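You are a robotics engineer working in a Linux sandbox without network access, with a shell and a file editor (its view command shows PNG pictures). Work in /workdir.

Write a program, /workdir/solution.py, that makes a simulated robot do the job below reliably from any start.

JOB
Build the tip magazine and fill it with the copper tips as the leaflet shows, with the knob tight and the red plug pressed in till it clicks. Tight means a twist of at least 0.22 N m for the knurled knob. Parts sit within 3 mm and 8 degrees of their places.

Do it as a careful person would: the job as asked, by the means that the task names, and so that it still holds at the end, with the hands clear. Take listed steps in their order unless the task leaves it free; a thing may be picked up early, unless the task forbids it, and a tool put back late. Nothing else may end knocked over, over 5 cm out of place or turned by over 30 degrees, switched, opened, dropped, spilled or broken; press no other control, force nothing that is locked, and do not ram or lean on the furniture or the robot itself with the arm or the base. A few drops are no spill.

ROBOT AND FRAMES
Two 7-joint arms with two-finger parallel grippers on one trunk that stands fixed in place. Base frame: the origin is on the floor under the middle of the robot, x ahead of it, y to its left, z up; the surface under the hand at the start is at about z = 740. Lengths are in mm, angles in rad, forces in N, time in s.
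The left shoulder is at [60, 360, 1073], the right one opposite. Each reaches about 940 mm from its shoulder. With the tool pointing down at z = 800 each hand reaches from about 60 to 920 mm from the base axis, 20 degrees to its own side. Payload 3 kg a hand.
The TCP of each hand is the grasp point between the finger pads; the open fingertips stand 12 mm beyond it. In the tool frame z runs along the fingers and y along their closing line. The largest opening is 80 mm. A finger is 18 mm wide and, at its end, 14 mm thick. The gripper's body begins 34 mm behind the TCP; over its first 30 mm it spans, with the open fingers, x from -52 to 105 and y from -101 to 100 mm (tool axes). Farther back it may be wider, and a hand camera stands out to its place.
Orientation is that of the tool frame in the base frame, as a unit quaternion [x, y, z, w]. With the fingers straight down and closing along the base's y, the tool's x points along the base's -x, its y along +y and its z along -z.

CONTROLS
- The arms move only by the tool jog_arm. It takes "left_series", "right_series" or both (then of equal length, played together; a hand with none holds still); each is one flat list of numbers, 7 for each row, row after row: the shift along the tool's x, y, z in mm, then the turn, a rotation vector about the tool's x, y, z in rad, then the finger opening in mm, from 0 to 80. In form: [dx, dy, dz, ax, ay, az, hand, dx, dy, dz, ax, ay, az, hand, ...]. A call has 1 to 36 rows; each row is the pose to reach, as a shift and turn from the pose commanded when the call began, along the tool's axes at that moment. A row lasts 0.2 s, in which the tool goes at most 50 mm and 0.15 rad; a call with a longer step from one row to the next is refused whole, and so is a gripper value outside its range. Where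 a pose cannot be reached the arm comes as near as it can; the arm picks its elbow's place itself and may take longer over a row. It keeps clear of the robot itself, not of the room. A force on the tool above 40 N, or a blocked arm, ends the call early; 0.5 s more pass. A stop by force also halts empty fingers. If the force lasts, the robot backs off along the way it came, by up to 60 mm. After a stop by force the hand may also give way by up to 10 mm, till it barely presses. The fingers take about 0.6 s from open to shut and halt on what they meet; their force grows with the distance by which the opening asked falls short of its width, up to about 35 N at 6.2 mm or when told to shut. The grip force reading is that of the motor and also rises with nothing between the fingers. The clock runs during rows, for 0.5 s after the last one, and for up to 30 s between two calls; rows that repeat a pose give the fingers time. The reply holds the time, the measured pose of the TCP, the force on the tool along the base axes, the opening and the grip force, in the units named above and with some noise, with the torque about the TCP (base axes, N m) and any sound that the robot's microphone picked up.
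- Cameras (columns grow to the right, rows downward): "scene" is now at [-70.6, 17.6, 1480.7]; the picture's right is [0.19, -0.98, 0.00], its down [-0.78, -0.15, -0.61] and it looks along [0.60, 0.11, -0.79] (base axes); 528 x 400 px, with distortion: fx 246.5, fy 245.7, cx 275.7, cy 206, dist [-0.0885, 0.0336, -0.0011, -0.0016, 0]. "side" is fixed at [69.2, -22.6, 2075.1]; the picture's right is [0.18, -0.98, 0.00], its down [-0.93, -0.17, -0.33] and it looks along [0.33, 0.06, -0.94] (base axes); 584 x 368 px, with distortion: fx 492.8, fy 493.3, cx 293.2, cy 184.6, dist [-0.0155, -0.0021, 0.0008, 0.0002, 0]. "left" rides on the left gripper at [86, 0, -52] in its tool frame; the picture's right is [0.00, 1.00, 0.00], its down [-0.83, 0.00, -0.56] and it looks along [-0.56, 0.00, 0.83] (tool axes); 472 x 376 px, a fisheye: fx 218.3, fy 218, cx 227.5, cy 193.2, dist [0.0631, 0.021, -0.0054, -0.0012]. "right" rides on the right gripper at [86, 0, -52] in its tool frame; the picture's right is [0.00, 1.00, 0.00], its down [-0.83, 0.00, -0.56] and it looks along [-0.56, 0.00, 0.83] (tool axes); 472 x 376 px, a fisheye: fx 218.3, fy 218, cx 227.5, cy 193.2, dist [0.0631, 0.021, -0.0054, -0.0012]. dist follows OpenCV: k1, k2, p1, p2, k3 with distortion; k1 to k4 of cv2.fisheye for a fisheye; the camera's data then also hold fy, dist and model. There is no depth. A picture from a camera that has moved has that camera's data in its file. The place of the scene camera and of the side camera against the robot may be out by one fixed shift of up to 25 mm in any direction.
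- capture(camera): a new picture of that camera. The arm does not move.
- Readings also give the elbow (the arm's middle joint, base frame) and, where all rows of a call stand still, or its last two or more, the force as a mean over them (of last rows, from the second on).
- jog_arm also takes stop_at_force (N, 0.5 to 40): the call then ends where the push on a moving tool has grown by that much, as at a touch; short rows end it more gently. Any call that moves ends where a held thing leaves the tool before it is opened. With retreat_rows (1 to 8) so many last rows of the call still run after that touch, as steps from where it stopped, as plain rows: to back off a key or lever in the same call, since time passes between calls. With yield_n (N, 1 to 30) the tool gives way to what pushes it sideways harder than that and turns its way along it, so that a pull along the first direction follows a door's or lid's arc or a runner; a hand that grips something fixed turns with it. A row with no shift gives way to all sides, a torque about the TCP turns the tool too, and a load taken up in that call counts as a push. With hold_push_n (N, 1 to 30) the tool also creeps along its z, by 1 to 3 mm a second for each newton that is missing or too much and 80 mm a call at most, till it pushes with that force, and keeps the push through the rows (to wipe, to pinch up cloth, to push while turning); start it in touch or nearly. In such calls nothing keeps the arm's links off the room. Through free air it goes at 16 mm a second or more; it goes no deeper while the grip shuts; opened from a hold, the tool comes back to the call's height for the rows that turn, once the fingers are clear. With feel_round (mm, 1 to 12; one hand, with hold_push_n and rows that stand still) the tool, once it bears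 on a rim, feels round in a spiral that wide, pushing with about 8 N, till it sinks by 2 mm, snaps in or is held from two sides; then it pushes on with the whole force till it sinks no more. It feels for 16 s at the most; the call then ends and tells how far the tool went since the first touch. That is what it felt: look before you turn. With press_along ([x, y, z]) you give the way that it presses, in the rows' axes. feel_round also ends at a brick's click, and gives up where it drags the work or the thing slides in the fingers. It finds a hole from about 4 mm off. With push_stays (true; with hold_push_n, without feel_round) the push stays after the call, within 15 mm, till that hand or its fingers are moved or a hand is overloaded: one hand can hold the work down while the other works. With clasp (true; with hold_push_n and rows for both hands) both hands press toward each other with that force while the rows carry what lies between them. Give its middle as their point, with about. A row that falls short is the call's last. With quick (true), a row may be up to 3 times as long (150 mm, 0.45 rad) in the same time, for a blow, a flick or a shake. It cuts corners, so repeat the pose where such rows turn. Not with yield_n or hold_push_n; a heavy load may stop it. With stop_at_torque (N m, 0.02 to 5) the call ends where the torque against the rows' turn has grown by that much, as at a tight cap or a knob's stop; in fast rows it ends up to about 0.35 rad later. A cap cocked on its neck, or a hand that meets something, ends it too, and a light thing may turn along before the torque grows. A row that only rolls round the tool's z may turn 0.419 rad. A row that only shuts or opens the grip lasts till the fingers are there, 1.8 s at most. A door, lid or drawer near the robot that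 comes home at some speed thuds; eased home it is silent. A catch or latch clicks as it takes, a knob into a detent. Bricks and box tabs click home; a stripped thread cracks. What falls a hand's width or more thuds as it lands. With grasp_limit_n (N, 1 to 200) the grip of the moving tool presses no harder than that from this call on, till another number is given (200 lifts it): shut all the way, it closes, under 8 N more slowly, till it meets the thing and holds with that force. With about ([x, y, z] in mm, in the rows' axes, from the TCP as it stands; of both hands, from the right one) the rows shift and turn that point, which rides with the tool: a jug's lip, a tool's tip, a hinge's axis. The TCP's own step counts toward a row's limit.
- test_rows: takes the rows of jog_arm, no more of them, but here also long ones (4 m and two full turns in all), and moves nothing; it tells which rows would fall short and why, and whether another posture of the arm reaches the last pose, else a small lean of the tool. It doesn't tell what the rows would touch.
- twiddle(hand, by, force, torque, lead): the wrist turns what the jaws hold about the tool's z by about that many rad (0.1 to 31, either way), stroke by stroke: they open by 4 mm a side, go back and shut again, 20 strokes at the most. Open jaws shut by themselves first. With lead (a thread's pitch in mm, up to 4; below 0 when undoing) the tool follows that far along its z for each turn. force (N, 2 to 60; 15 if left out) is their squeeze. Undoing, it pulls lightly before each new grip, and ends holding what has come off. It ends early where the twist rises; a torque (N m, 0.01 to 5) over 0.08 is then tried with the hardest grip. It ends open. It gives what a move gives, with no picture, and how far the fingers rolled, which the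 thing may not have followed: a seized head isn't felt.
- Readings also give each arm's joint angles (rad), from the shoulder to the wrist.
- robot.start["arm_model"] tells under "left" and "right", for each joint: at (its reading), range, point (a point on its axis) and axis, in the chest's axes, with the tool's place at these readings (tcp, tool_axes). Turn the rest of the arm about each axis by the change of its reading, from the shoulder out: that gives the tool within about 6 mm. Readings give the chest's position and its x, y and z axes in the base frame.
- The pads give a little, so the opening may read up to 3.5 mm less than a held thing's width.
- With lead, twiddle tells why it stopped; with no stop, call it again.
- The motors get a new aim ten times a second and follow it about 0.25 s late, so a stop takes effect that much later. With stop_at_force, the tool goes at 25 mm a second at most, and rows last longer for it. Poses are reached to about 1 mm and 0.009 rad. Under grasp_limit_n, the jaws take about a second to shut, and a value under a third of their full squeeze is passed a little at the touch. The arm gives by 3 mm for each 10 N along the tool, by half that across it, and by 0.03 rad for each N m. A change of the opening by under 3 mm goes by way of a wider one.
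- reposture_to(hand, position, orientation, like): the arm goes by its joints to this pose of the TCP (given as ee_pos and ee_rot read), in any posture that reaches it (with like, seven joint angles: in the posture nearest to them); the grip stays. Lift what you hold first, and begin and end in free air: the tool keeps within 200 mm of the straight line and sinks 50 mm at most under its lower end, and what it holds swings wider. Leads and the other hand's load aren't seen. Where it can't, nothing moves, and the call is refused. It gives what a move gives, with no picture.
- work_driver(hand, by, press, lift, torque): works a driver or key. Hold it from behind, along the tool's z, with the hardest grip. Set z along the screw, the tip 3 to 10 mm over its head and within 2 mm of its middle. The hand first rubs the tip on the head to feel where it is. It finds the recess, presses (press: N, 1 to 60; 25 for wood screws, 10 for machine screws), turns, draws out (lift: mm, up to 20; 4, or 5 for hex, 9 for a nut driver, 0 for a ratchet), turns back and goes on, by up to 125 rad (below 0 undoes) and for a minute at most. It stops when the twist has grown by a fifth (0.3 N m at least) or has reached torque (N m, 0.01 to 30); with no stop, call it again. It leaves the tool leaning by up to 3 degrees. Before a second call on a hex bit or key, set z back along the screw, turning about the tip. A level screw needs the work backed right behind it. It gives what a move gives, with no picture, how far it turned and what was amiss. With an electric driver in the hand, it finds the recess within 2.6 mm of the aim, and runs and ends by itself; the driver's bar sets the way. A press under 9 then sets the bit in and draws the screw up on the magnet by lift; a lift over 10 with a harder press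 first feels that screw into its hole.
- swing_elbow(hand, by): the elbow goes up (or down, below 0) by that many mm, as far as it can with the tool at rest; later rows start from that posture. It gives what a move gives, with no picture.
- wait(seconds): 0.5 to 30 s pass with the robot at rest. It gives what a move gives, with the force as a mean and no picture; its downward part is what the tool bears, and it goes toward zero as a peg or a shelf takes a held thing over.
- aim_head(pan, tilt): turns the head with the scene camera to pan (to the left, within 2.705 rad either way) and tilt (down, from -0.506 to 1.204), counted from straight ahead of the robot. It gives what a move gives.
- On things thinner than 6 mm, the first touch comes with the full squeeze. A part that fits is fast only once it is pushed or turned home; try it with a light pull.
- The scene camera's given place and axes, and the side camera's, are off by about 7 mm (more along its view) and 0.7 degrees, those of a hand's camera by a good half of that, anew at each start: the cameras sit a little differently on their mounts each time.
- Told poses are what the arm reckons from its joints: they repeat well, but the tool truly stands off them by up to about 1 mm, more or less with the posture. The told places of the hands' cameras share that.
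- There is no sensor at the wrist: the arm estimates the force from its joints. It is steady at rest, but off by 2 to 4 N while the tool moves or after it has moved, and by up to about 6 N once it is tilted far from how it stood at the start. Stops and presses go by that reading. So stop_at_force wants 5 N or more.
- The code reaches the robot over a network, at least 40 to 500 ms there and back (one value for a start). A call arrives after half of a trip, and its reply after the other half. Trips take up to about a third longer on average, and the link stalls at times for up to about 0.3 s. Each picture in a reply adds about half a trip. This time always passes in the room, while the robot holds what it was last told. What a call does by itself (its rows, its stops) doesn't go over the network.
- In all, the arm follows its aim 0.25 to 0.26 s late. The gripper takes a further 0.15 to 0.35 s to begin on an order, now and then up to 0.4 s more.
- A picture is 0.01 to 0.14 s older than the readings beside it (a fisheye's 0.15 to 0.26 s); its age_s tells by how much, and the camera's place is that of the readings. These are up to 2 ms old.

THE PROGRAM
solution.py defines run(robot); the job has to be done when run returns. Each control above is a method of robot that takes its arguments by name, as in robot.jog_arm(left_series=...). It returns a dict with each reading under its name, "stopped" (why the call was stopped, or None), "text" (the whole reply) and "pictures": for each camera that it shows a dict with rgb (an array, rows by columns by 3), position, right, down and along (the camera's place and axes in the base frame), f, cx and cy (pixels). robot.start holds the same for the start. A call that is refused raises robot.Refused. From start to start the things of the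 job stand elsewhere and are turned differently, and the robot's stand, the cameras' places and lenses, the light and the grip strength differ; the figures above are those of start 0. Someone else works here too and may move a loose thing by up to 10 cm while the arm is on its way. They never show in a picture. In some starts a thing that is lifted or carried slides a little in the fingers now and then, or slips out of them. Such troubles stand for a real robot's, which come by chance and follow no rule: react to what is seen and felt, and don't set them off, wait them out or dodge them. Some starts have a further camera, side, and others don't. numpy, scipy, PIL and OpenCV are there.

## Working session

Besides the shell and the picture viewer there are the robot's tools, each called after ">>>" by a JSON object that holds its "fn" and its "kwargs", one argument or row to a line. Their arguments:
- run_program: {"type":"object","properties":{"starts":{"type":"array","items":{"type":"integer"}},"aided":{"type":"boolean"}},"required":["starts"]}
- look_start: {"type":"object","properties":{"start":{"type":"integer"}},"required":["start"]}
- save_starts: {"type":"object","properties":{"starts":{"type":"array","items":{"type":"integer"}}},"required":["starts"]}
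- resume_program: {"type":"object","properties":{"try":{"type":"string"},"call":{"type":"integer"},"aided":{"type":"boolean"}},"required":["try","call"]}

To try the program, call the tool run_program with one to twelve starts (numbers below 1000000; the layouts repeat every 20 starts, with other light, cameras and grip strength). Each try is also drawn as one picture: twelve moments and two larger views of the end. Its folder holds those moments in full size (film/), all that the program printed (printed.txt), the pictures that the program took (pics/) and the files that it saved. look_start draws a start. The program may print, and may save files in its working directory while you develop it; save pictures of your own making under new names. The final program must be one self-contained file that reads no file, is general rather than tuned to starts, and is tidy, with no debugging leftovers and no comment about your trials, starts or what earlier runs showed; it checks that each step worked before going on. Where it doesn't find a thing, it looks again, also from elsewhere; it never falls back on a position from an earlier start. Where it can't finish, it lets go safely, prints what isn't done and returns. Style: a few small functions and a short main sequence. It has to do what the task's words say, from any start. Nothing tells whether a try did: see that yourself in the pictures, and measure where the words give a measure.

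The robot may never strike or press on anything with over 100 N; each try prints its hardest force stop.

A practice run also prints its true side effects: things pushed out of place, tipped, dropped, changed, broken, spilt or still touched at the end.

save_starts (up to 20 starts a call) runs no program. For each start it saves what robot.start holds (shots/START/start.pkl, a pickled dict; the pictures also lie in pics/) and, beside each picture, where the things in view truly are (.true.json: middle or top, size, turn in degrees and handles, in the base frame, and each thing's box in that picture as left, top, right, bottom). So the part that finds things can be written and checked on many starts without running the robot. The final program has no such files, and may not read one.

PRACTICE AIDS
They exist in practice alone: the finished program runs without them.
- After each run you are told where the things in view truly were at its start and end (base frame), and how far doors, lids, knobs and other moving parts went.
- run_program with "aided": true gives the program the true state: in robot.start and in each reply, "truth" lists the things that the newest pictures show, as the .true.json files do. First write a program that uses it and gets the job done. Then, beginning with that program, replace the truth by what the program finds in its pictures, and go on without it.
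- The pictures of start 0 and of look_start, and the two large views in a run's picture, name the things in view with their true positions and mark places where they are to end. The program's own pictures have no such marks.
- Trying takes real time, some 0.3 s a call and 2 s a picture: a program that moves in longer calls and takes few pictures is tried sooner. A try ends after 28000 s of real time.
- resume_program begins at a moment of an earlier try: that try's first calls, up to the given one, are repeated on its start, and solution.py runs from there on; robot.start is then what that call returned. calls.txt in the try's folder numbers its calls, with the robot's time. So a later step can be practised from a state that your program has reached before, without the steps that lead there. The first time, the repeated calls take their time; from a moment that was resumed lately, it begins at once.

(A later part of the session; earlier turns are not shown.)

View /workdir/v/side0.png

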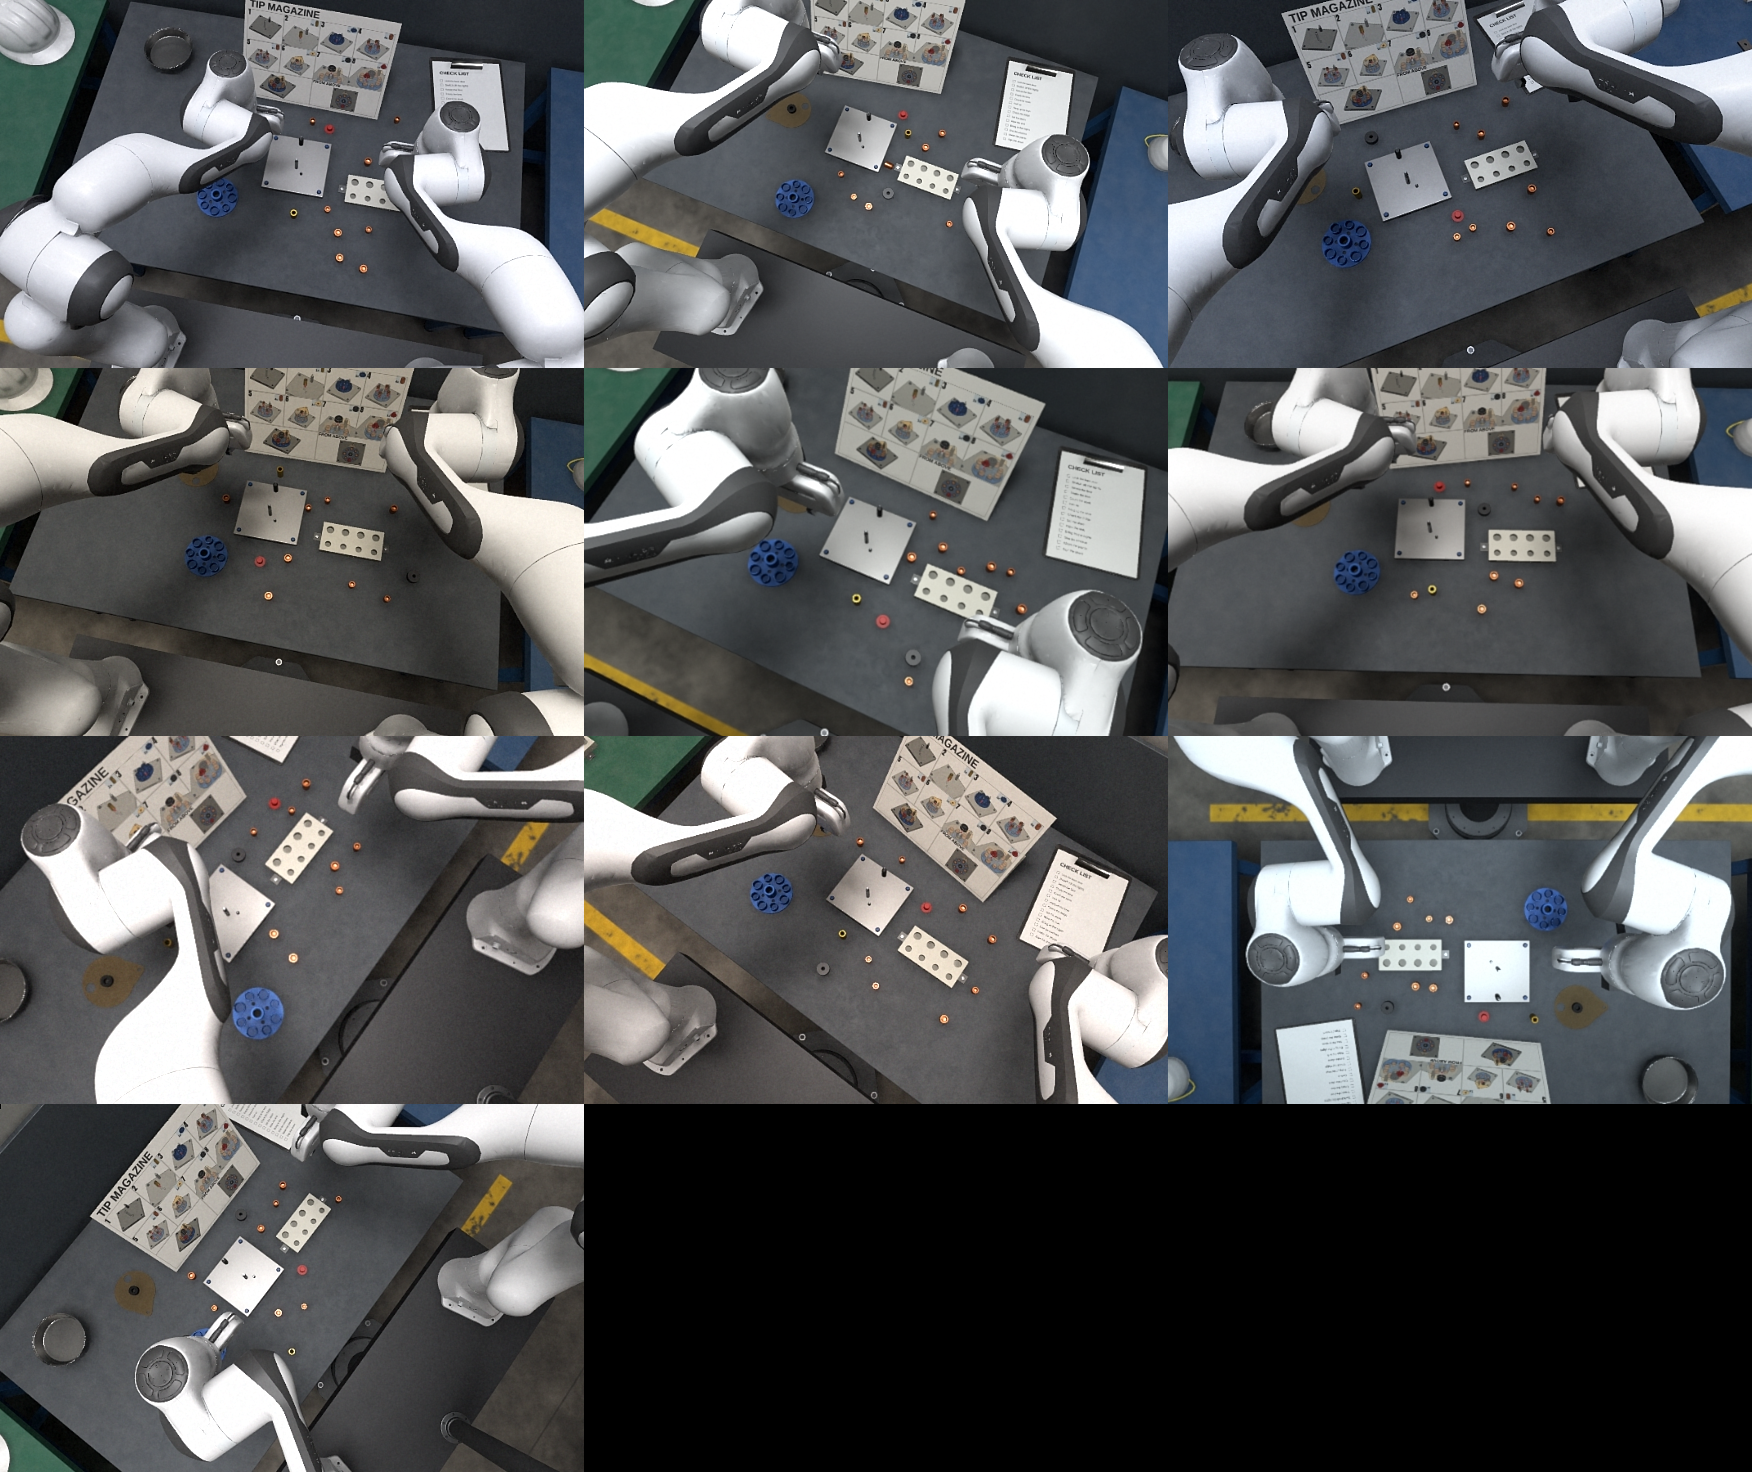

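View /workdir/v/side1.png

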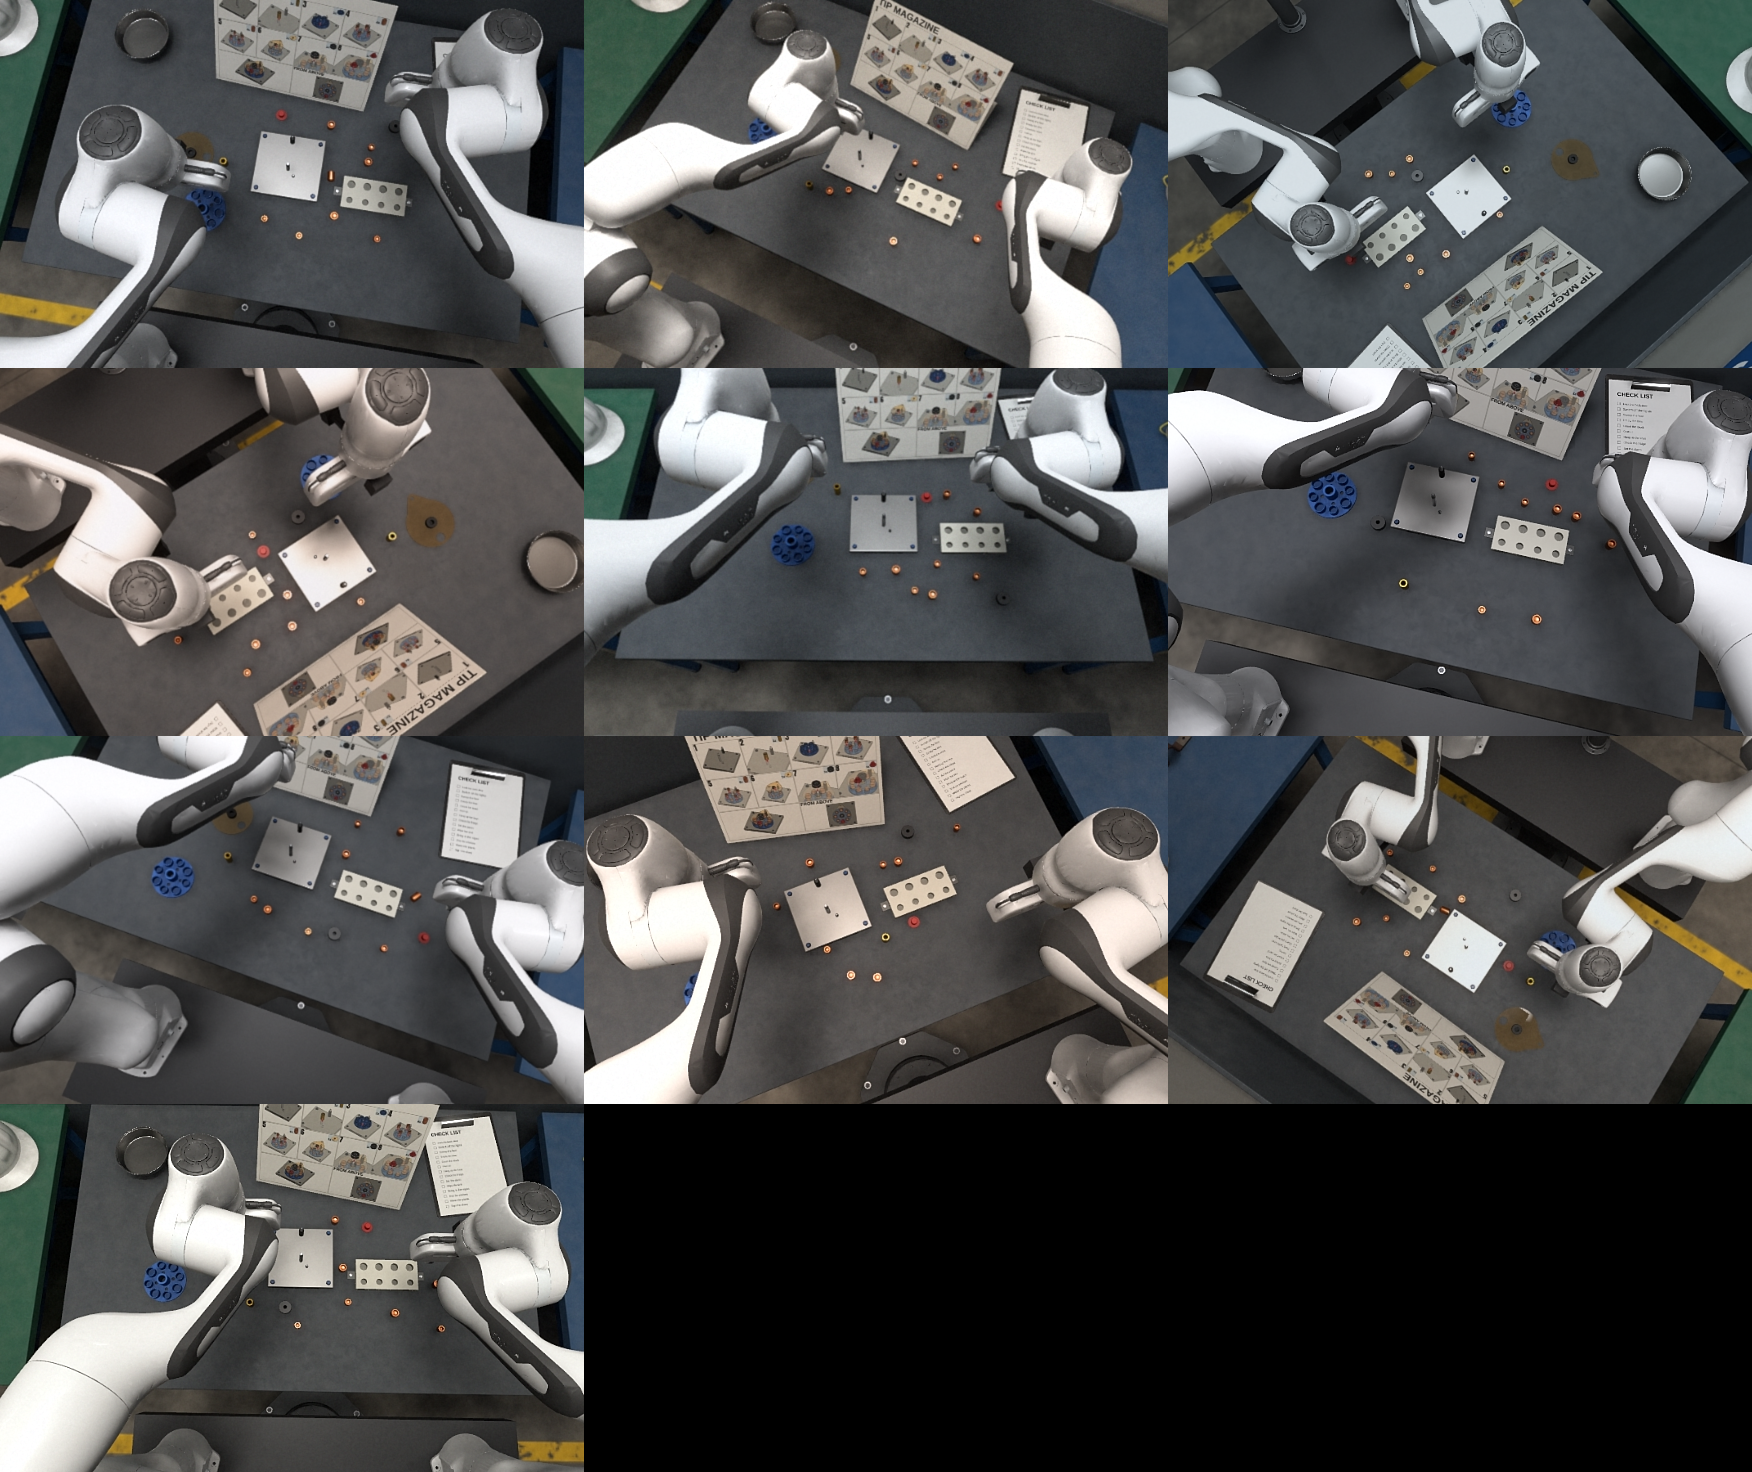

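View /workdir/v/leaf.png

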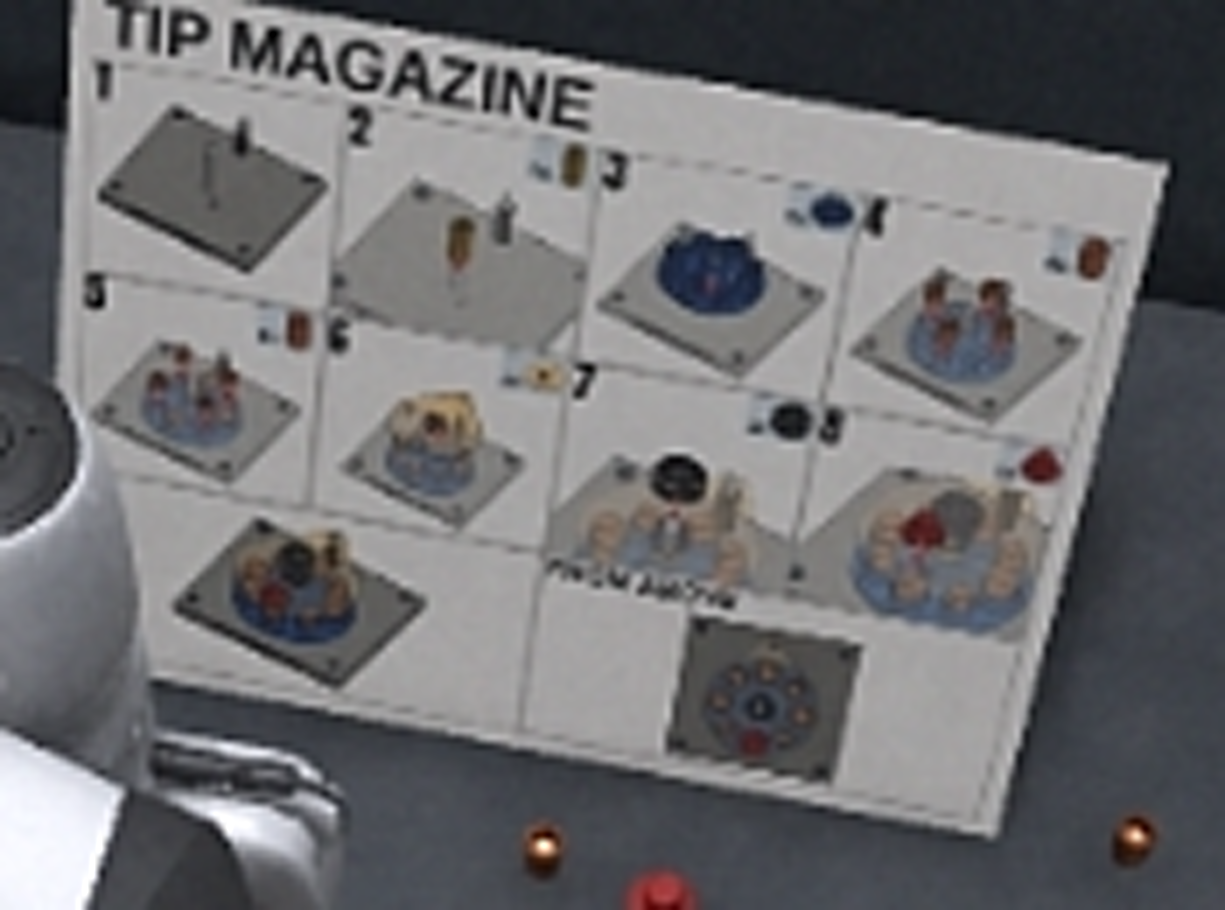

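```bash
cd /workdir; cat > truth.py <<'E'
import json,glob
def truth(i):
    out=[]
    for f in sorted(glob.glob(f'/workdir/shots/{i}/pics/*.true.json')):
        for t in json.load(open(f))['things']:
            if not any(o['name']==t['name'] and o['centre']==t['centre'] for o in out): out.append(t)
    return out
if __name__=='__main__':
  for i in range(20):
    T=truth(i)
    print(i,T[0]['foot_top_z'][0],' '.join(f"{t['name'].split()[0][:2] if 'tip' in t['name'] else t['name'].split()[-1][:4]}({t['centre'][0]:.0f},{t['centre'][1]:.0f}"+(f",y{t['yaw']:.0f}" if t['name'].split()[-1] in('drum','cover','leaflet') else '')+(f",TILT{t['tilt']}" if t['tilt'] else '')+')' for t in T))
  import collections
  s=collections.defaultdict(set)
  for i in range(20):
    for t in truth(i): s[t['name']].add(tuple(t['size']))
  for k,v in s.items(): print(k,v)
  print({k for i in range(20) for t in truth(i) for k in t})
E
python3 truth.py
```

```text
0 740.0 bush(439,53) drum(454,276,y-177) la(408,-76) sm(433,-158) la(341,-91) sm(731,49) la(632,-129) sm(783,-197) la(323,-158) sm(469,-37) cove(688,308,y-89) knob(667,195) plug(721,-4) leaf(880,68,y-92)
1 740.0 bush(648,39) drum(339,289,y150) la(395,70) sm(432,-169) la(537,58,TILT90) sm(406,122) la(688,-59) sm(457,183) la(627,-26) sm(636,-175) cove(592,423,y37) knob(454,30) plug(708,76) leaf(878,212,y-80)
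2 740.0 bush(643,147) drum(536,206,y108) la(689,-199) sm(453,-44) la(432,-172) sm(387,-256) la(502,-259) sm(739,-149) la(760,-299) sm(461,-87) cove(740,278,y-52) knob(783,71) plug(506,-65)
3 740.0 bush(712,70) drum(429,218,y-43) la(658,-266) sm(401,-277) la(599,201) sm(650,-79) la(350,26) sm(421,-182) la(460,-3) sm(616,-31) cove(700,314,y-82) knob(476,-340) plug(441,71) leaf(868,-18,y-89)
4 740.0 bush(540,-18) drum(547,201,y-38) la(734,-149) sm(804,-98) la(667,-360) sm(697,-207) la(682,-92) sm(425,-190) la(734,-267) sm(740,-312) cove(732,245,y33) knob(475,-180) plug(522,-89)
5 740.0 bush(419,7) drum(467,202,y-60) la(375,-113) sm(674,-259) la(441,-204) sm(407,51) la(670,-320) sm(710,-199) la(459,-143) sm(719,-73) cove(661,347,y-129) knob(644,-119) plug(712,2) leaf(888,-54,y-83)
6 740.0 bush(644,158) drum(381,159,y-159) la(445,-227) sm(657,-179) la(391,11) sm(616,-281) la(462,-7) sm(401,-184) la(630,-359) sm(432,-300) cove(699,302,y148) knob(651,-111) plug(666,-275) leaf(848,-46,y-95)
7 740.0 bush(451,160) drum(433,393,y96) la(695,282) sm(531,-201) la(696,-58) sm(719,155) la(669,-167) sm(438,66) la(425,-175) sm(393,11) cove(698,438,y-3) knob(350,148) plug(647,24) clip(888,-310) leaf(876,100,y-98)
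8 740.0 bush(764,119) drum(470,154,y126) la(516,-248) sm(647,-336) la(498,-109) sm(495,-163) la(676,-199) sm(731,-356) la(680,-152) sm(443,-213) cove(738,251,y0) knob(736,-277) plug(762,-15)
9 740.0 bush(342,109) drum(546,254,y160) la(707,112) sm(596,146) la(632,-122) sm(644,-211) la(440,46) sm(391,-14) la(662,-268) sm(502,-335) cove(807,254,y70) knob(708,-121) plug(461,-99) leaf(857,-76,y-89)
10 740.0 bush(569,241) drum(438,273,y-5) la(474,-67) sm(438,109) la(715,-26) sm(409,14) la(577,-46,TILT90) sm(432,-185) la(630,-137) sm(672,-141) cove(583,349,y-3) knob(742,-199) plug(727,113) leaf(885,94,y-94)
11 740.0 bush(540,264) drum(645,463,y-79) la(549,204) sm(734,18) la(817,241) sm(575,156) la(492,-21) sm(723,-65) la(597,-228) sm(773,-93) cove(928,423,y125) knob(682,42) plug(722,-256)
12 740.0 bush(599,198) drum(466,331,y-172) la(620,-165) sm(684,103) la(674,-81) sm(673,-218) la(401,7) sm(667,-166) la(363,-109) sm(403,-58) cove(707,372,y-71) knob(452,-6) plug(517,-296)
13 740.0 bush(622,333) drum(405,284,y104) la(656,-77) sm(709,184) la(467,-114) sm(434,55) la(668,17) sm(700,-128) la(601,47) sm(549,-224) cove(633,440,y91) knob(456,173) plug(480,56) leaf(864,54,y-89)
14 740.0 bush(736,148) drum(576,261,y26) la(721,-153) sm(495,73) la(668,-233) sm(484,-214) la(435,-101) sm(517,-117) la(500,-11) sm(446,-57) cove(771,293,y-169) knob(429,-278) plug(719,-99) leaf(942,-68,y-87)
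15 740.0 bush(377,92) drum(552,317,y69) la(365,-211) sm(663,-73) la(572,-348) sm(718,12) la(621,-259) sm(359,-90) la(628,-212) sm(629,-136) cove(839,333,y-42) knob(506,188) plug(693,-191) leaf(891,-14,y-100) clip(888,-410)
16 740.0 bush(511,328) drum(412,456,y38) la(628,27) sm(389,55) la(746,-97) sm(727,24) la(577,-188,TILT90) sm(423,220) la(408,175) sm(412,-146) cove(648,382,y-30) knob(407,-12) plug(478,-241) leaf(862,207,y-89)
17 740.0 bush(512,-38) drum(548,417,y114) la(429,17) sm(688,187) la(458,74) sm(538,106) la(686,-142) sm(693,-103) la(766,71) sm(717,-322) cove(729,361,y-85) knob(756,-198) plug(526,-121)
18 740.0 bush(559,219) drum(445,237,y1) la(524,-90,TILT90) sm(684,-107) la(572,-394) sm(635,-212) la(471,-65) sm(444,-184) la(689,-275) sm(473,-313) cove(688,274,y1) knob(376,55) plug(554,148) leaf(868,68,y-92)
19 740.0 bush(457,203) drum(517,443,y-30) la(695,-24) sm(399,76) la(558,-44) sm(592,-252) la(437,-182) sm(397,-304) la(518,-299) sm(464,-58) cove(743,340,y-179) knob(448,110) plug(681,-116)
bronze bush {(18.0, 17.0, 36.0)}
magazine drum {(114.0, 114.0, 32.0)}
large copper tip {(20.0, 20.0, 27.0)}
small copper tip {(16.0, 16.0, 25.0)}
amber magazine cover {(118.0, 143.0, 16.0)}
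knurled knob {(34.0, 34.0, 19.0)}
dust plug {(30.0, 30.0, 21.0)}
leaflet {(420.0, 193.0, 265.0)}
clipboard {(228.0, 320.0, 18.0)}
{'foot_top_z', 'size', 'name', 'centre', 'yaw', 'box', 'tilt'}
```

```bash
cd /workdir; cat > lib0.py <<'E'
import numpy as np, cv2, pickle, os, time
from scipy.spatial.transform import Rotation as Rot
A=np.array
DOWN=np.diag([-1.,1,-1])
def rz(a): return Rot.from_rotvec([0,0,a]).as_matrix()
def ry(a): return Rot.from_rotvec([0,a,0]).as_matrix()
def rx(a): return Rot.from_rotvec([a,0,0]).as_matrix()
def tool(yaw=0,pitch=0): return rz(np.radians(yaw))@ry(np.radians(pitch))@DOWN
CAM=A([86.,0,-52])
class Arm:
    def __init__(s,robot,side):
        s.r=robot; s.side=side; s.last=robot.start; s.sync(); s.w=s.last[side+'_grip_width']
    def get(s,k): return A(s.last[s.side+'_'+k])
    def sync(s):
        s.p=s.get('ee_pos'); s.R=Rot.from_quat(s.get('ee_rot')).as_matrix()
    def move(s,p=None,R=None,w=None,step=40,turn=0.14,hold=0,**kw):
        p=s.p if p is None else A(p,float); R=s.R if R is None else R
        if w is not None: s.w=w
        d=s.R.T@(p-s.p); rv=Rot.from_matrix(s.R.T@R).as_rotvec()
        n=max(1,int(np.ceil(max(np.linalg.norm(d)/step,np.linalg.norm(rv)/turn))))
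        rows=[[*(d*k/n),*(rv*k/n),s.w] for k in list(range(1,n+1))+[n]*hold]
        s.last=s.r.jog_arm(**{s.side+'_series':[float(x) for r in rows for x in r]},**kw)
        if s.last['stopped'] or kw.get('hold_push_n'): 
            print('STOP',s.last['stopped']); s.sync()
        else: s.p,s.R=p,R
        return s.last
    def err(s):
        return (s.get('ee_pos')-s.p).round(2), (Rot.from_quat(s.get('ee_rot'))*Rot.from_matrix(s.R).inv()).as_rotvec().round(4)
    def cam_to(s,c,R,**kw): return s.move(A(c)-R@CAM,R,**kw)
    def shot(s): return s.r.capture(camera=s.side)
E
cat > exp1.py <<'E'
def run(robot):
    print(os.getcwd(), os.listdir('.'), os.path.exists('/workdir/lib0.py'), dir(robot))
    L=Arm(robot,'left'); Rr=Arm(robot,'right')
    print(robot.start['truth'])
    Rr.move([450,-420,1050],tool())
    print(Rr.last['text'], Rr.last.keys(), Rr.last['pictures'].keys())
    out=[]
    def shot(n):
        r=L.shot(); out.append((n,r)); print(n,L.err(),r.get('t'),L.get('joint angles'))
        if len(out)==1: print(r['text'],r.keys())
    n=A([-0.82,0,0.57]); up=A([0.57,0,0.82]); c=A([870,68,873.])
    R=tool(0,-21)
    L.cam_to(c+n*280+up*30,R,hold=2); shot('leaf')
    for v in (95,0,-70):
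        for u in (150,50,-50,-150):
            L.cam_to(c+n*150+up*v+A([0,u,0]),R,hold=2); shot(f'leaf{v}_{u}')
    L.move([550,100,950],tool())
    for name,c in (('plate',[590,80,790]),('drum',[454,276,772]),('cover',[688,308,756]),('knob',[667,195,760]),('bush',[439,53,776]),('tip',[408,-76,767]),('plug',[700,-4,770])):
        c=A(c,float)
        L.move(L.p+[0,0,50])
        L.cam_to(c+[0,0,150],tool(0,30),hold=2); shot(name+'_top')
        L.move(c+[-10,0,35],tool(0,0),hold=2); shot(name+'_obl')
        if name!='plug': L.move(c+[-30,0,35],tool(0,-25),hold=2); shot(name+'_low')
    pickle.dump(out,open('out.pkl','wb'))
E
cat lib0.py exp1.py > solution.py
```

```text
(no output)
```

>>> {"fn": "run_program", "kwargs": {
  "starts": [0],
  "aided": true
}}

```text
start 0: the program ran to its end; ended at 95 s after 75 calls; force stops 0; side effects: mag is still touched; picture: runs/002_start0/film.png
truly, at the start (base frame, mm): bronze bush middle [439.0, 53.0, 758.0], turned -79.0 degrees; magazine drum middle [454.0, 276.0, 756.0], turned -177.0 degrees; large copper tip middle [408.0, -76.0, 753.0], turned 74.0 degrees; small copper tip middle [433.0, -158.0, 752.0], turned -17.0 degrees; large copper tip middle [341.0, -91.0, 753.0], turned -89.0 degrees; small copper tip middle [731.0, 49.0, 752.0], turned 121.0 degrees; large copper tip middle [632.0, -129.0, 753.0], turned -18.0 degrees; small copper tip middle [783.0, -197.0, 752.0], turned 176.0 degrees; large copper tip middle [323.0, -158.0, 753.0], turned 157.0 degrees; small copper tip middle [469.0, -37.0, 752.0], turned -1.0 degrees; amber magazine cover middle [688.0, 308.0, 748.0], turned -89.0 degrees; knurled knob middle [667.0, 195.0, 749.0], turned 100.0 degrees; dust plug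 middle [721.0, -4.0, 750.0], turned 51.0 degrees; leaflet middle [880.0, 68.0, 873.0], turned -92.0 degrees
truly, at the end (base frame, mm): bronze bush middle [439.0, 53.0, 758.0], turned -79.0 degrees; magazine drum middle [372.0, 259.0, 756.0], turned -173.0 degrees; large copper tip middle [408.0, -76.0, 753.0], turned 74.0 degrees; small copper tip middle [433.0, -158.0, 752.0], turned -17.0 degrees; large copper tip middle [341.0, -91.0, 753.0], turned -89.0 degrees; small copper tip middle [731.0, 49.0, 752.0], turned 121.0 degrees; large copper tip middle [632.0, -129.0, 753.0], turned -18.0 degrees; small copper tip middle [783.0, -197.0, 752.0], turned 176.0 degrees; large copper tip middle [323.0, -158.0, 753.0], turned 157.0 degrees; small copper tip middle [469.0, -37.0, 752.0], turned -1.0 degrees; amber magazine cover middle [688.0, 308.0, 748.0], turned -89.0 degrees; knurled knob middle [667.0, 195.0, 749.0], turned 100.0 degrees; dust plug middle [721.0, -4.0, 750.0], turned 51.0 degrees; leaflet middle [880.0, 68.0, 873.0], turned -92.0 degrees
  0.07   0.457  0.07 ]
plate_low (array([ -3.9, 218.9,  -0.5]), array([0.    , 0.0007, 0.    ])) None [ 0.333  0.363 -0.178  2.616  0.047 -0.26   0.133]
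drum_top (array([ -3.88, 218.7 ,  -1.07]), array([-0.0044, -0.0016, -0.0009])) None [ 0.091  0.433 -0.347  2.15   0.017  1.091 -0.279]
drum_obl (array([ -3.7, 218.7,  -1.3]), array([ 0.002, -0.002,  0.   ])) None [-0.017  0.211 -0.271  2.697  0.23   0.244 -0.506]
drum_low (array([ -4.2, 218.8,  -1.5]), array([ 0.0024, -0.0012, -0.0015])) None [-1.501  0.663  1.154  2.859  0.728 -0.572 -1.288]
cover_top (array([ -4.18, 218.6 ,  -0.87]), array([-0.001 ,  0.0028, -0.0039])) None [-0.22   1.3    0.033  0.583 -0.138  1.777 -0.199]
cover_obl (array([ -4. , 218.8,  -1.2]), array([-0.002,  0.002, -0.004])) None [-0.356  0.684  0.094  1.857 -0.099  0.607 -0.206]
cover_low (array([ -4. , 218.9,  -1.3]), array([-0.0004, -0.0012,  0.002 ])) None [-0.565  0.649  0.264  2.19  -0.04  -0.089 -0.342]
knob_top (array([ -4.28, 218.7 ,  -1.27]), array([0.0024, 0.0022, 0.0014])) None [-0.133  1.004  0.101  1.121 -0.113  1.548 -0.021]
knob_obl (array([ -3.4, 218.4,  -0.6]), array([ 0.002,  0.   , -0.002])) None [-0.232  0.588  0.136  2.028 -0.152  0.536  0.01 ]
knob_low (array([ -4., 219.,  -1.]), array([-0.0035, -0.0012, -0.0028])) None [-0.208  0.56   0.066  2.34  -0.192 -0.194  0.033]
bush_top (array([ -4.38, 218.6 ,  -0.67]), array([0.0005, 0.0022, 0.0019])) None [-0.11   0.36   0.281  2.238 -0.009  1.075  0.188]
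bush_obl (array([ -3.5, 218.8,  -0.7]), array([-0.004,  0.   ,  0.004])) None [-0.049  0.143  0.248  2.786 -0.147  0.22   0.342]
bush_low (array([ -3.8, 218.9,  -0.4]), array([-0.0043,  0.0007,  0.0011])) None [ 1.197  0.426 -0.913  2.998 -0.323 -0.569  0.71 ]
tip_top (array([-30.78, 290.5 ,  15.63]), array([-0.0034, -0.5376,  0.003 ])) None [ 0.082  0.426  0.375  2.173  2.854 -0.572 -2.471]
tip_obl (array([ -9.5, 290.3, -10.4]), array([-0.0041, -0.5429,  0.    ])) None [ 1.855  0.667 -0.997  2.634  2.744  0.211 -1.682]
STOP stopped in row 4 (left hand): the arm was blocked (hand on something outside); the commanded pose is now the measured one
tip_low (array([0., 0., 0.]), array([-0.,  0., -0.])) None [ 2.281  1.145 -0.983  2.709  2.845  0.354 -1.187]
plug_top (array([-40.58,  24.4 ,  -0.57]), array([ 0.0025, -0.1472,  0.0014])) None [ 0.661  1.374 -0.761  0.553  0.866  1.724  0.283]
plug_obl (array([-27.1,  24.2,  -0.7]), array([-0.002 , -0.1601, -0.04  ])) None [ 1.3    1.066 -0.913  1.665  1.023  0.792 -0.052]
```

```bash
cd /workdir; ls runs runs/002_start0 ; ls runs/002_start0/pics | head; cut -c1-1500 runs/002_start0/printed.txt | head -70; head -20 runs/002_start0/calls.txt | cut -c1-300
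```

```text
runs:
002_start0

runs/002_start0:
calls.txt
film
film.png
out.pkl
pics
printed.txt
solution.py
000_left.json
000_left.png
000_right.json
000_right.png
000_scene.json
000_scene.png
000_side.json
000_side.png
004_left.json
004_left.png
/workdir/runs/002_start0 ['.link', 'solution.py', 'printed.txt', 'pics'] True ['Refused', '__class__', '__delattr__', '__dict__', '__dir__', '__doc__', '__eq__', '__firstlineno__', '__format__', '__ge__', '__getattr__', '__getattribute__', '__getstate__', '__gt__', '__hash__', '__init__', '__init_subclass__', '__le__', '__lt__', '__module__', '__ne__', '__new__', '__reduce__', '__reduce_ex__', '__repr__', '__setattr__', '__sizeof__', '__static_attributes__', '__str__', '__subclasshook__', '__weakref__', '_answer', '_n', 'start']
[{'name': 'bronze bush', 'centre': [439.0, 53.0, 758.0], 'size': [18.0, 17.0, 36.0], 'yaw': -79.0, 'tilt': 0, 'foot_top_z': [740.0, 776.0]}, {'name': 'magazine drum', 'centre': [454.0, 276.0, 756.0], 'size': [114.0, 114.0, 32.0], 'yaw': -177.0, 'tilt': 0, 'foot_top_z': [740.0, 772.0]}, {'name': 'large copper tip', 'centre': [408.0, -76.0, 753.0], 'size': [20.0, 20.0, 27.0], 'yaw': 74.0, 'tilt': 0, 'foot_top_z': [740.0, 767.0]}, {'name': 'small copper tip', 'centre': [433.0, -158.0, 752.0], 'size': [16.0, 16.0, 25.0], 'yaw': -17.0, 'tilt': 0, 'foot_top_z': [740.0, 765.0]}, {'name': 'large copper tip', 'centre': [341.0, -91.0, 753.0], 'size': [20.0, 20.0, 27.0], 'yaw': -89.0, 'tilt': 0, 'foot_top_z': [740.0, 767.0]}, {'name': 'small copper tip', 'centre': [731.0, 49.0, 752.0], 'size': [16.0, 16.0, 25.0], 'yaw': 121.0, 'tilt': 0, 'foot_top_z': [740.0, 765.0]}, {'name': 'large copper tip', 'centre': [632.0, -129.0, 753.0], 'size': [20.0, 20.0, 27.0], 'yaw': -18.0, 'tilt': 0, 'foot_top_z': [740.0, 767.0]}, {'name':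 'small copper tip', 'centre': [783.0, -197.0, 752.0], 'size': [16.0, 16.0, 25.0], 'yaw': 176.0, 'tilt': 0, 'foot_top_z': [740.0, 765.0]}, {'name': 'large copper tip', 'centre': [323.0, -158.0, 753.0], 'size': [20.0, 20.0, 27.0], 'yaw': 157.0, 'tilt': 0, 'foot_top_z': [740.0, 767.0]}, {'name': 'small copper tip', 'centre': [469.0, -37.0, 752.0], 'size': [16.0, 16.0, 25.0], 'yaw': -1.0, 'tilt': 0, 'foot_top_z': [740.0, 765.0]}, {'name': 'amber magazine cover', 'centre': [
t: 2.6
left_ee_pos: [552.5, 199.4, 1010.4]
left_ee_rot: [0.0, 1.0, 0.001, -0.001]
left_force: [0.5, -0.1, 0.3]
left_ft_torque: [0.0, 0.05, 0.0]
left_grip_width: 80.0
left_grasp_force: 0.1
left_joint angles: [0.229, -0.016, 0.087, 2.253, 0.002, 0.906, 0.314]
left_elbow: [133.8, 336.0, 1390.0]
right_ee_pos: [450.2, -420.1, 1050.0]
right_ee_rot: [-0.001, 1.0, 0.0, 0.0]
right_force: [0.6, -0.3, 1.1]
right_ft_torque: [0.07, 0.11, 0.04]
right_grip_width: 80.0
right_grasp_force: 0.1
right_joint angles: [-0.009, -0.449, -0.138, 2.581, -0.072, 1.005, -0.096]
right_elbow: [-3.9, -371.0, 1392.8]
right joints allow a turn about the tool's z of: [3.142, -4.363]
chest position: [-0.2, -0.1, 1073.1]
chest axes: [[1.0, 0.0, 0.0], [0.0, 1.0, 0.0], [0.0, 0.0, 1.0]]
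head pan, tilt: [0.187, 0.913] dict_keys(['stopped', 'text', 't', 'left_ee_pos', 'left_ee_rot', 'left_force', 'left_ft_torque', 'left_grip_width', 'left_grasp_force', 'left_joint angles', 'left_elbow', 'right_ee_pos', 'right_ee_rot', 'right_force', 'right_ft_torque', 'right_grip_width', 'right_grasp_force', 'right_joint angles', 'right_elbow', "right joints allow a turn about the tool's z of", 'chest position', 'chest axes', 'head pan, tilt', 'truth', 'pictures']) dict_keys([])
leaf (array([-0.22,  0.  , -0.07]), array([-0.0023,  0.0047,  0.0016])) None [ 0.36   0.508  0.072  1.539 -0.258  0.777  0.574]
taken dict_keys(['stopped', 'text', 'taken', 'truth', 'pictures'])
leaf95_150 (array([0.33, 0.2 , 0.53]), array([0.    , 0.0004, 0.    ])) None [ 0.141  0.946  0.075  0.864 -0.148  0.976  0.234]
leaf95_50 (array([-1.27, 29.  ,  0.13]), array([0.    , 0.0004, 0.    ])) None [ 0.253  1.182  0.056  0.433 -0.159  1.175  0.3  ]
leaf95_-50 (array([ -2.27, 124.1 ,  -0.17]), array([ 0.    , -0.0016,  0.    ])) None [ 0.26   1.175  0.052  0.447 -0.159  1.168  0.307]
leaf95_-150 (array([ -3.67, 219.2 ,  -0.37]), array([ 0.    , -0.0016,  0.    ])) None [ 0.265  1.173  0.051  0.452 -0.159  1.164  0.314]
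leaf0_150 (array([ -3.92, 218.7 ,  -0.97]), array([ 0.    , -0.0016,  0.    ])) None [-0.106  0.714  0.005  1.477  0.061  0.586 -0.148]
leaf0_50 (array([ -3.72, 218.9 ,  -0.47]), array([ 0.0004, -0.0016, -0.002 ])) None [ 0.052  0.702 -0.028  1.499  0.009  0.574  0.028]
leaf0_-50 (array([ -4.22, 219.1 ,  -0.57]), array([0.    , 0.0004, 0.    ])) None [ 0.208  0.733 -0.058  1.442 -0.04   0.606  0.201]
leaf0_-150 (array([ -4.02, 219.2 ,  -0.67]), array([0.    , 0.0004, 0.    ])) None [ 0.347  0.819 -0.08   1.29  -0.079  0.686  0.356]
leaf-70_150 (array([ -4.12, 219.2 ,  -0.87]), array([-0.002 ,  0.0004, -0.0004])) None [-0.138  0.689  0.037  1.688  0.049  0.4   -0.155]
leaf-70_50 (array([ -3.72, 219.2 ,  -0.27]), array([ 0.0004, -0.0016, -0.002 ])) None [ 0.051  0.679 -0.021  1.705  0.002  0.389  0.035]
leaf-70_-50 (array([ -3.92, 219.  ,  -0.37]), array([0.    , 0.0004, 0.    ])) None [ 0.234  0.707 -0.075  1.655 -0.044  0.421  0.222]
leaf-70_-150 (array([ -3.62, 219.1 ,  -0.57]), array([0.    , 0.0004, 0.    ])) None [ 0.394  0.778 -0.113  1.524 -0.077  0.494  0.389]
plate_top (array([ -3.08, 218.7 ,  -0.97]), array([-0.0024,  0.0003, -0.0014])) None [ 0.152  0.681 -0.073  1.614  0.091  1.372  0.038]
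plate_obl (array([ -3.7, 218.5,   0. ]), array([0., 0., 0.])) None [ 0.213  0.361 -0.087  2.325  0.07   0.457  0.07 ]
plate_low (array([ -3.9, 218.9,  -0.5]), array([0.    , 0.0007, 0.    ])) None [ 0.333  0.363 -0.178  2.616  0.047 -0.26   0.133]
drum_top (array([ -3.88, 218.7 ,  -1.07]), array([-0.0044, -0.0016, -0.0009])) None [ 0.091  0.433 -0.347  2.15   0.017  1.091 -0.279]
drum_obl (array([ -3.7, 218.7,  -1.3]), array([ 0.002, -0.002,  0.   ])) None [-0.017  0.211 -0.271  2.697  0.23   0.244 -0.506]
drum_low (array([ -4.2, 218.8,  -1.5]), array([ 0.0024, -0.0012, -0.0015])) None [-1.501  0.663  1.154  2.859  0.728 -0.572 -1.288]
cover_top (array([ -4.18, 218.6 ,  -0.87]), array([-0.001 ,  0.0028, -0.0039])) None [-0.22   1.3    0.033  0.583 -0.138  1.777 -0.199]
cover_obl (array([ -4. , 218.8,  -1.2]), array([-0.002,  0.002, -0.004])) None [-0.356  0.684  0.094  1.857 -0.099  0.607 -0.206]
cover_low (array([ -4. , 218.9,  -1.3]), array([-0.0004, -0.0012,  0.002 ])) None [-0.565  0.649  0.264  2.19  -0.04  -0.089 -0.342]
knob_top (array([ -4.28, 218.7 ,  -1.27]), array([0.0024, 0.0022, 0.0014])) None [-0.133  1.004  0.101  1.121 -0.113  1.548 -0.021]
knob_obl (array([ -3.4, 218.4,  -0.6]), array([ 0.002,  0.   , -0.002])) None [-0.232  0.588  0.136  2.028 -0.152  0.536  0.01 ]
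knob_low (array([ -4., 219.,  -1.]), array([-0.0035, -0.0012, -0.0028])) None [-0.208  0.56   0.066  2.34  -0.192 -0.194  0.033]
bush_top (array([ -4.38, 218.6 ,  -0.67]), array([0.0005, 0.0022, 0.0019])) None [-0.11   0.36   0.281  2.238 -0.009  1.075  0.188]
bush_obl (array([ -3.5, 218.8,  -0.7]), array([-0.004,  0.   ,  0.004])) None [-0.049  0.143  0.248  2.786 -0.147  0.22   0.342]
bush_low (array([ -3.8, 218.9,  -0.4]), array([-0.0043,  0.0007,  0.0011])) None [ 1.197  0.426 -0.913  2.998 -0.323 -0.569  0.71 ]
tip_top (array([-30.78, 290.5 ,  15.63]), array([-0.0034, -0.5376,  0.003 ])) None [ 0.082  0.426  0.375  2.173  2.854 -0.572 -2.471]
tip_obl (array([ -9.5, 290.3, -10.4]), array([-0.0041, -0.5429,  0.    ])) None [ 1.855  0.667 -0.997  2.634  2.744  0.211 -1.682]
STOP stopped in row 4 (left hand): the arm was blocked (hand on something outside); the commanded pose is now the measured one
tip_low (array([0., 0., 0.]), array([-0.,  0., -0.])) None [ 2.281  1.145 -0.983  2.709  2.845  0.354 -1.187]
plug_top (array([-40.58,  24.4 ,  -0.57]), array([ 0.0025, -0.1472,  0.0014])) None [ 0.661  1.374 -0.761  0.553  0.866  1.724  0.283]
plug_obl (array([-27.1,  24.2,  -0.7]), array([-0.002 , -0.1601, -0.04  ])) None [ 1.3    1.066 -0.913  1.665  1.023  0.792 -0.052]
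1 2.6 s jog_arm
2 5.0 s jog_arm
3 5.2 s capture
4 7.6 s jog_arm
5 7.8 s capture
6 9.2 s jog_arm
7 9.4 s capture
8 10.3 s jog_arm
9 10.5 s capture
10 11.5 s jog_arm
11 11.7 s capture
12 14.8 s jog_arm
13 15.1 s capture
14 16.9 s jog_arm
15 17.1 s capture
16 18.8 s jog_arm
17 19.0 s capture
18 20.8 s jog_arm
19 21.0 s capture
20 23.7 s jog_arm
```

View /workdir/runs/002_start0/film.png

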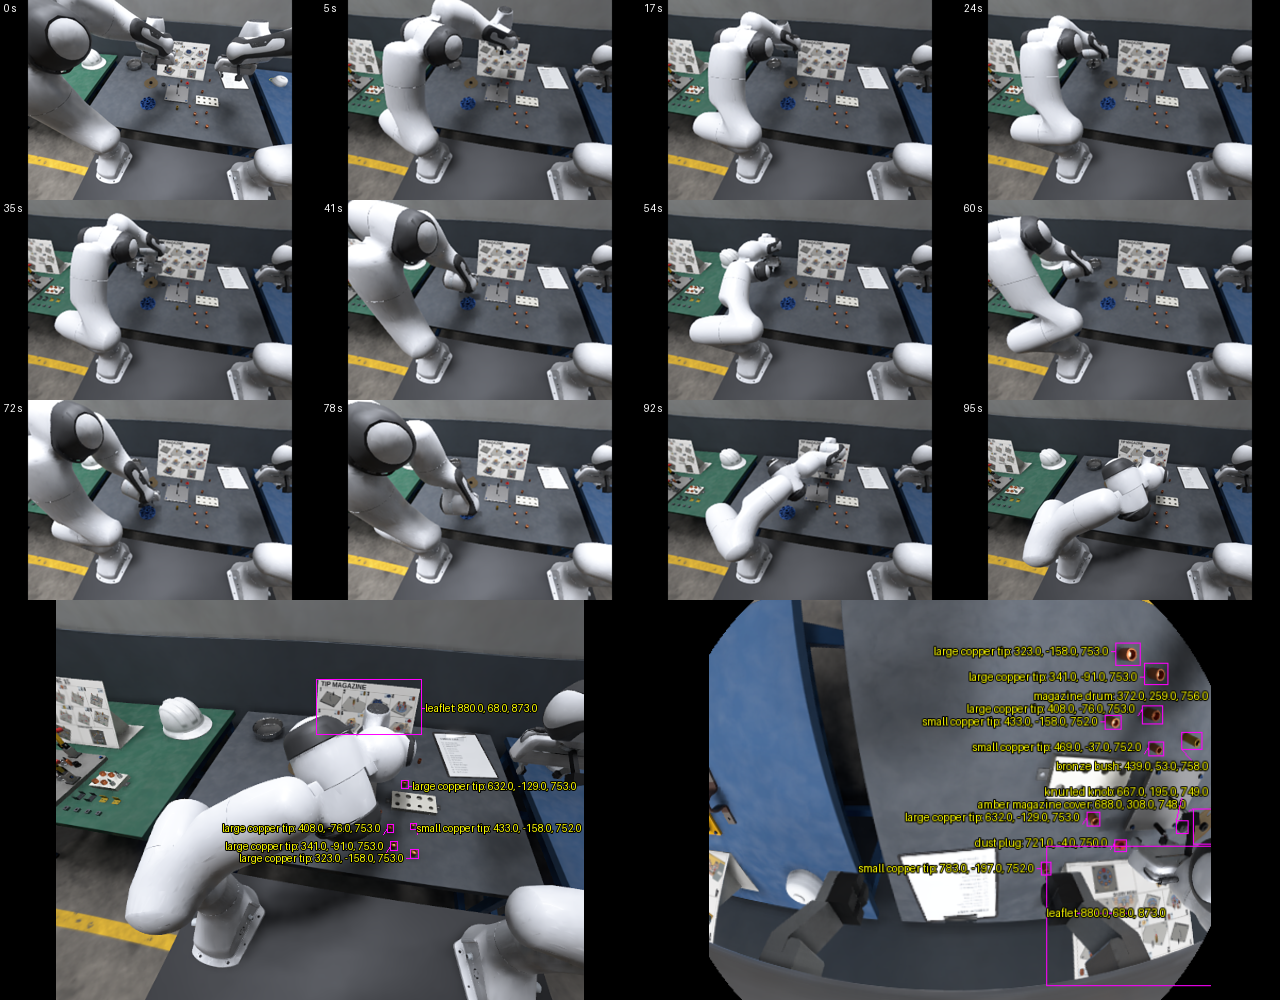

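```bash
cd /workdir; python3 - <<'E'
s=open('lib0.py').read()
s=s.replace("""        else: s.p,s.R=p,R
""","""        else:
            s.p,s.R=p,R
            e=s.err()
            if np.linalg.norm(e[0])>4 or np.linalg.norm(e[1])>0.03:
                print('SHORT',e,s.last['text'][:300], [k for k in s.last if k not in s.r.start]); s.sync()
""")
open('lib0.py','w').write(s)
E
cat > exp1.py <<'E'
def run(robot):
    L=Arm(robot,'left'); Rr=Arm(robot,'right')
    out=[]
    def shot(H,n):
        r=H.shot(); out.append((n,r['pictures'][H.side],r['truth'])); print(n,H.err(),H.get('joint angles'))
    n=A([-0.82,0,0.57]); up=A([0.57,0,0.82]); c=A([870,68,873.])
    R=tool(0,-21)
    L.move([450,420,1000],tool())
    for v in (70,-10,-70):
        for u in (-150,-50):
            Rr.cam_to(c+n*125+up*v+A([0,u,0])+(n*25 if v<-50 else 0),R,hold=2); shot(Rr,f'leaf{v}_{u}')
    Rr.move([550,-100,950],tool())
    def views(H,lst):
      for name,c in lst:
        c=A(c,float)
        H.move(H.p+[0,0,50])
        H.cam_to(c+[-20,0,140],tool(0,25),hold=2); shot(H,name+'_top')
        H.move(c+[-10,0,35],tool(0,0),hold=2); shot(H,name+'_obl')
        if name in('plate','plug','knob','cover','tip2'): H.move(c+[-30,0,25],tool(0,-25),hold=2); shot(H,name+'_low')
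    views(Rr,(('tip',[408,-76,767]),('tip2',[632,-129,767]),('rack',[530,-150,767]),('plug',[721,-4,770])))
    Rr.move([550,-100,950],tool())
    Rr.move([450,-420,1050],tool())
    for v in (70,-10,-70):
        for u in (150,50):
            L.cam_to(c+n*125+up*v+A([0,u,0])+(n*25 if v<-50 else 0),R,hold=2); shot(L,f'leaf{v}_{u}')
    L.move([550,100,950],tool())
    views(L,(('plate',[590,80,800]),('drum',[454,276,772]),('cover',[688,308,756]),('knob',[667,195,760]),('bush',[439,53,776])))
    L.move(L.p+[0,0,100])
    pickle.dump(out,open('out.pkl','wb'))
E
cat lib0.py exp1.py > solution.py
cat > mont.py <<'E'
import pickle,sys,cv2,numpy as np
def mont(ims,cols,path,scale=1,labels=None):
    o=[]
    for i,im in enumerate(ims):
        im=cv2.resize(np.ascontiguousarray(im),None,fx=scale,fy=scale,interpolation=cv2.INTER_CUBIC)
        if im.ndim==2: im=np.dstack([im]*3)
        im=np.clip(im,0,255).astype(np.uint8)
        if labels: cv2.putText(im,str(labels[i]),(3,14),0,0.45,(255,255,0),1)
        o.append(im)
    h=max(i.shape[0] for i in o); w=max(i.shape[1] for i in o)
    o=[np.pad(i,((0,h-i.shape[0]),(0,w-i.shape[1]),(0,0))) for i in o]
    while len(o)%cols: o.append(np.zeros_like(o[0]))
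    cv2.imwrite(path,np.vstack([np.hstack(o[r:r+cols]) for r in range(0,len(o),cols)])[...,::-1])
E
```

```text
(no output)
```

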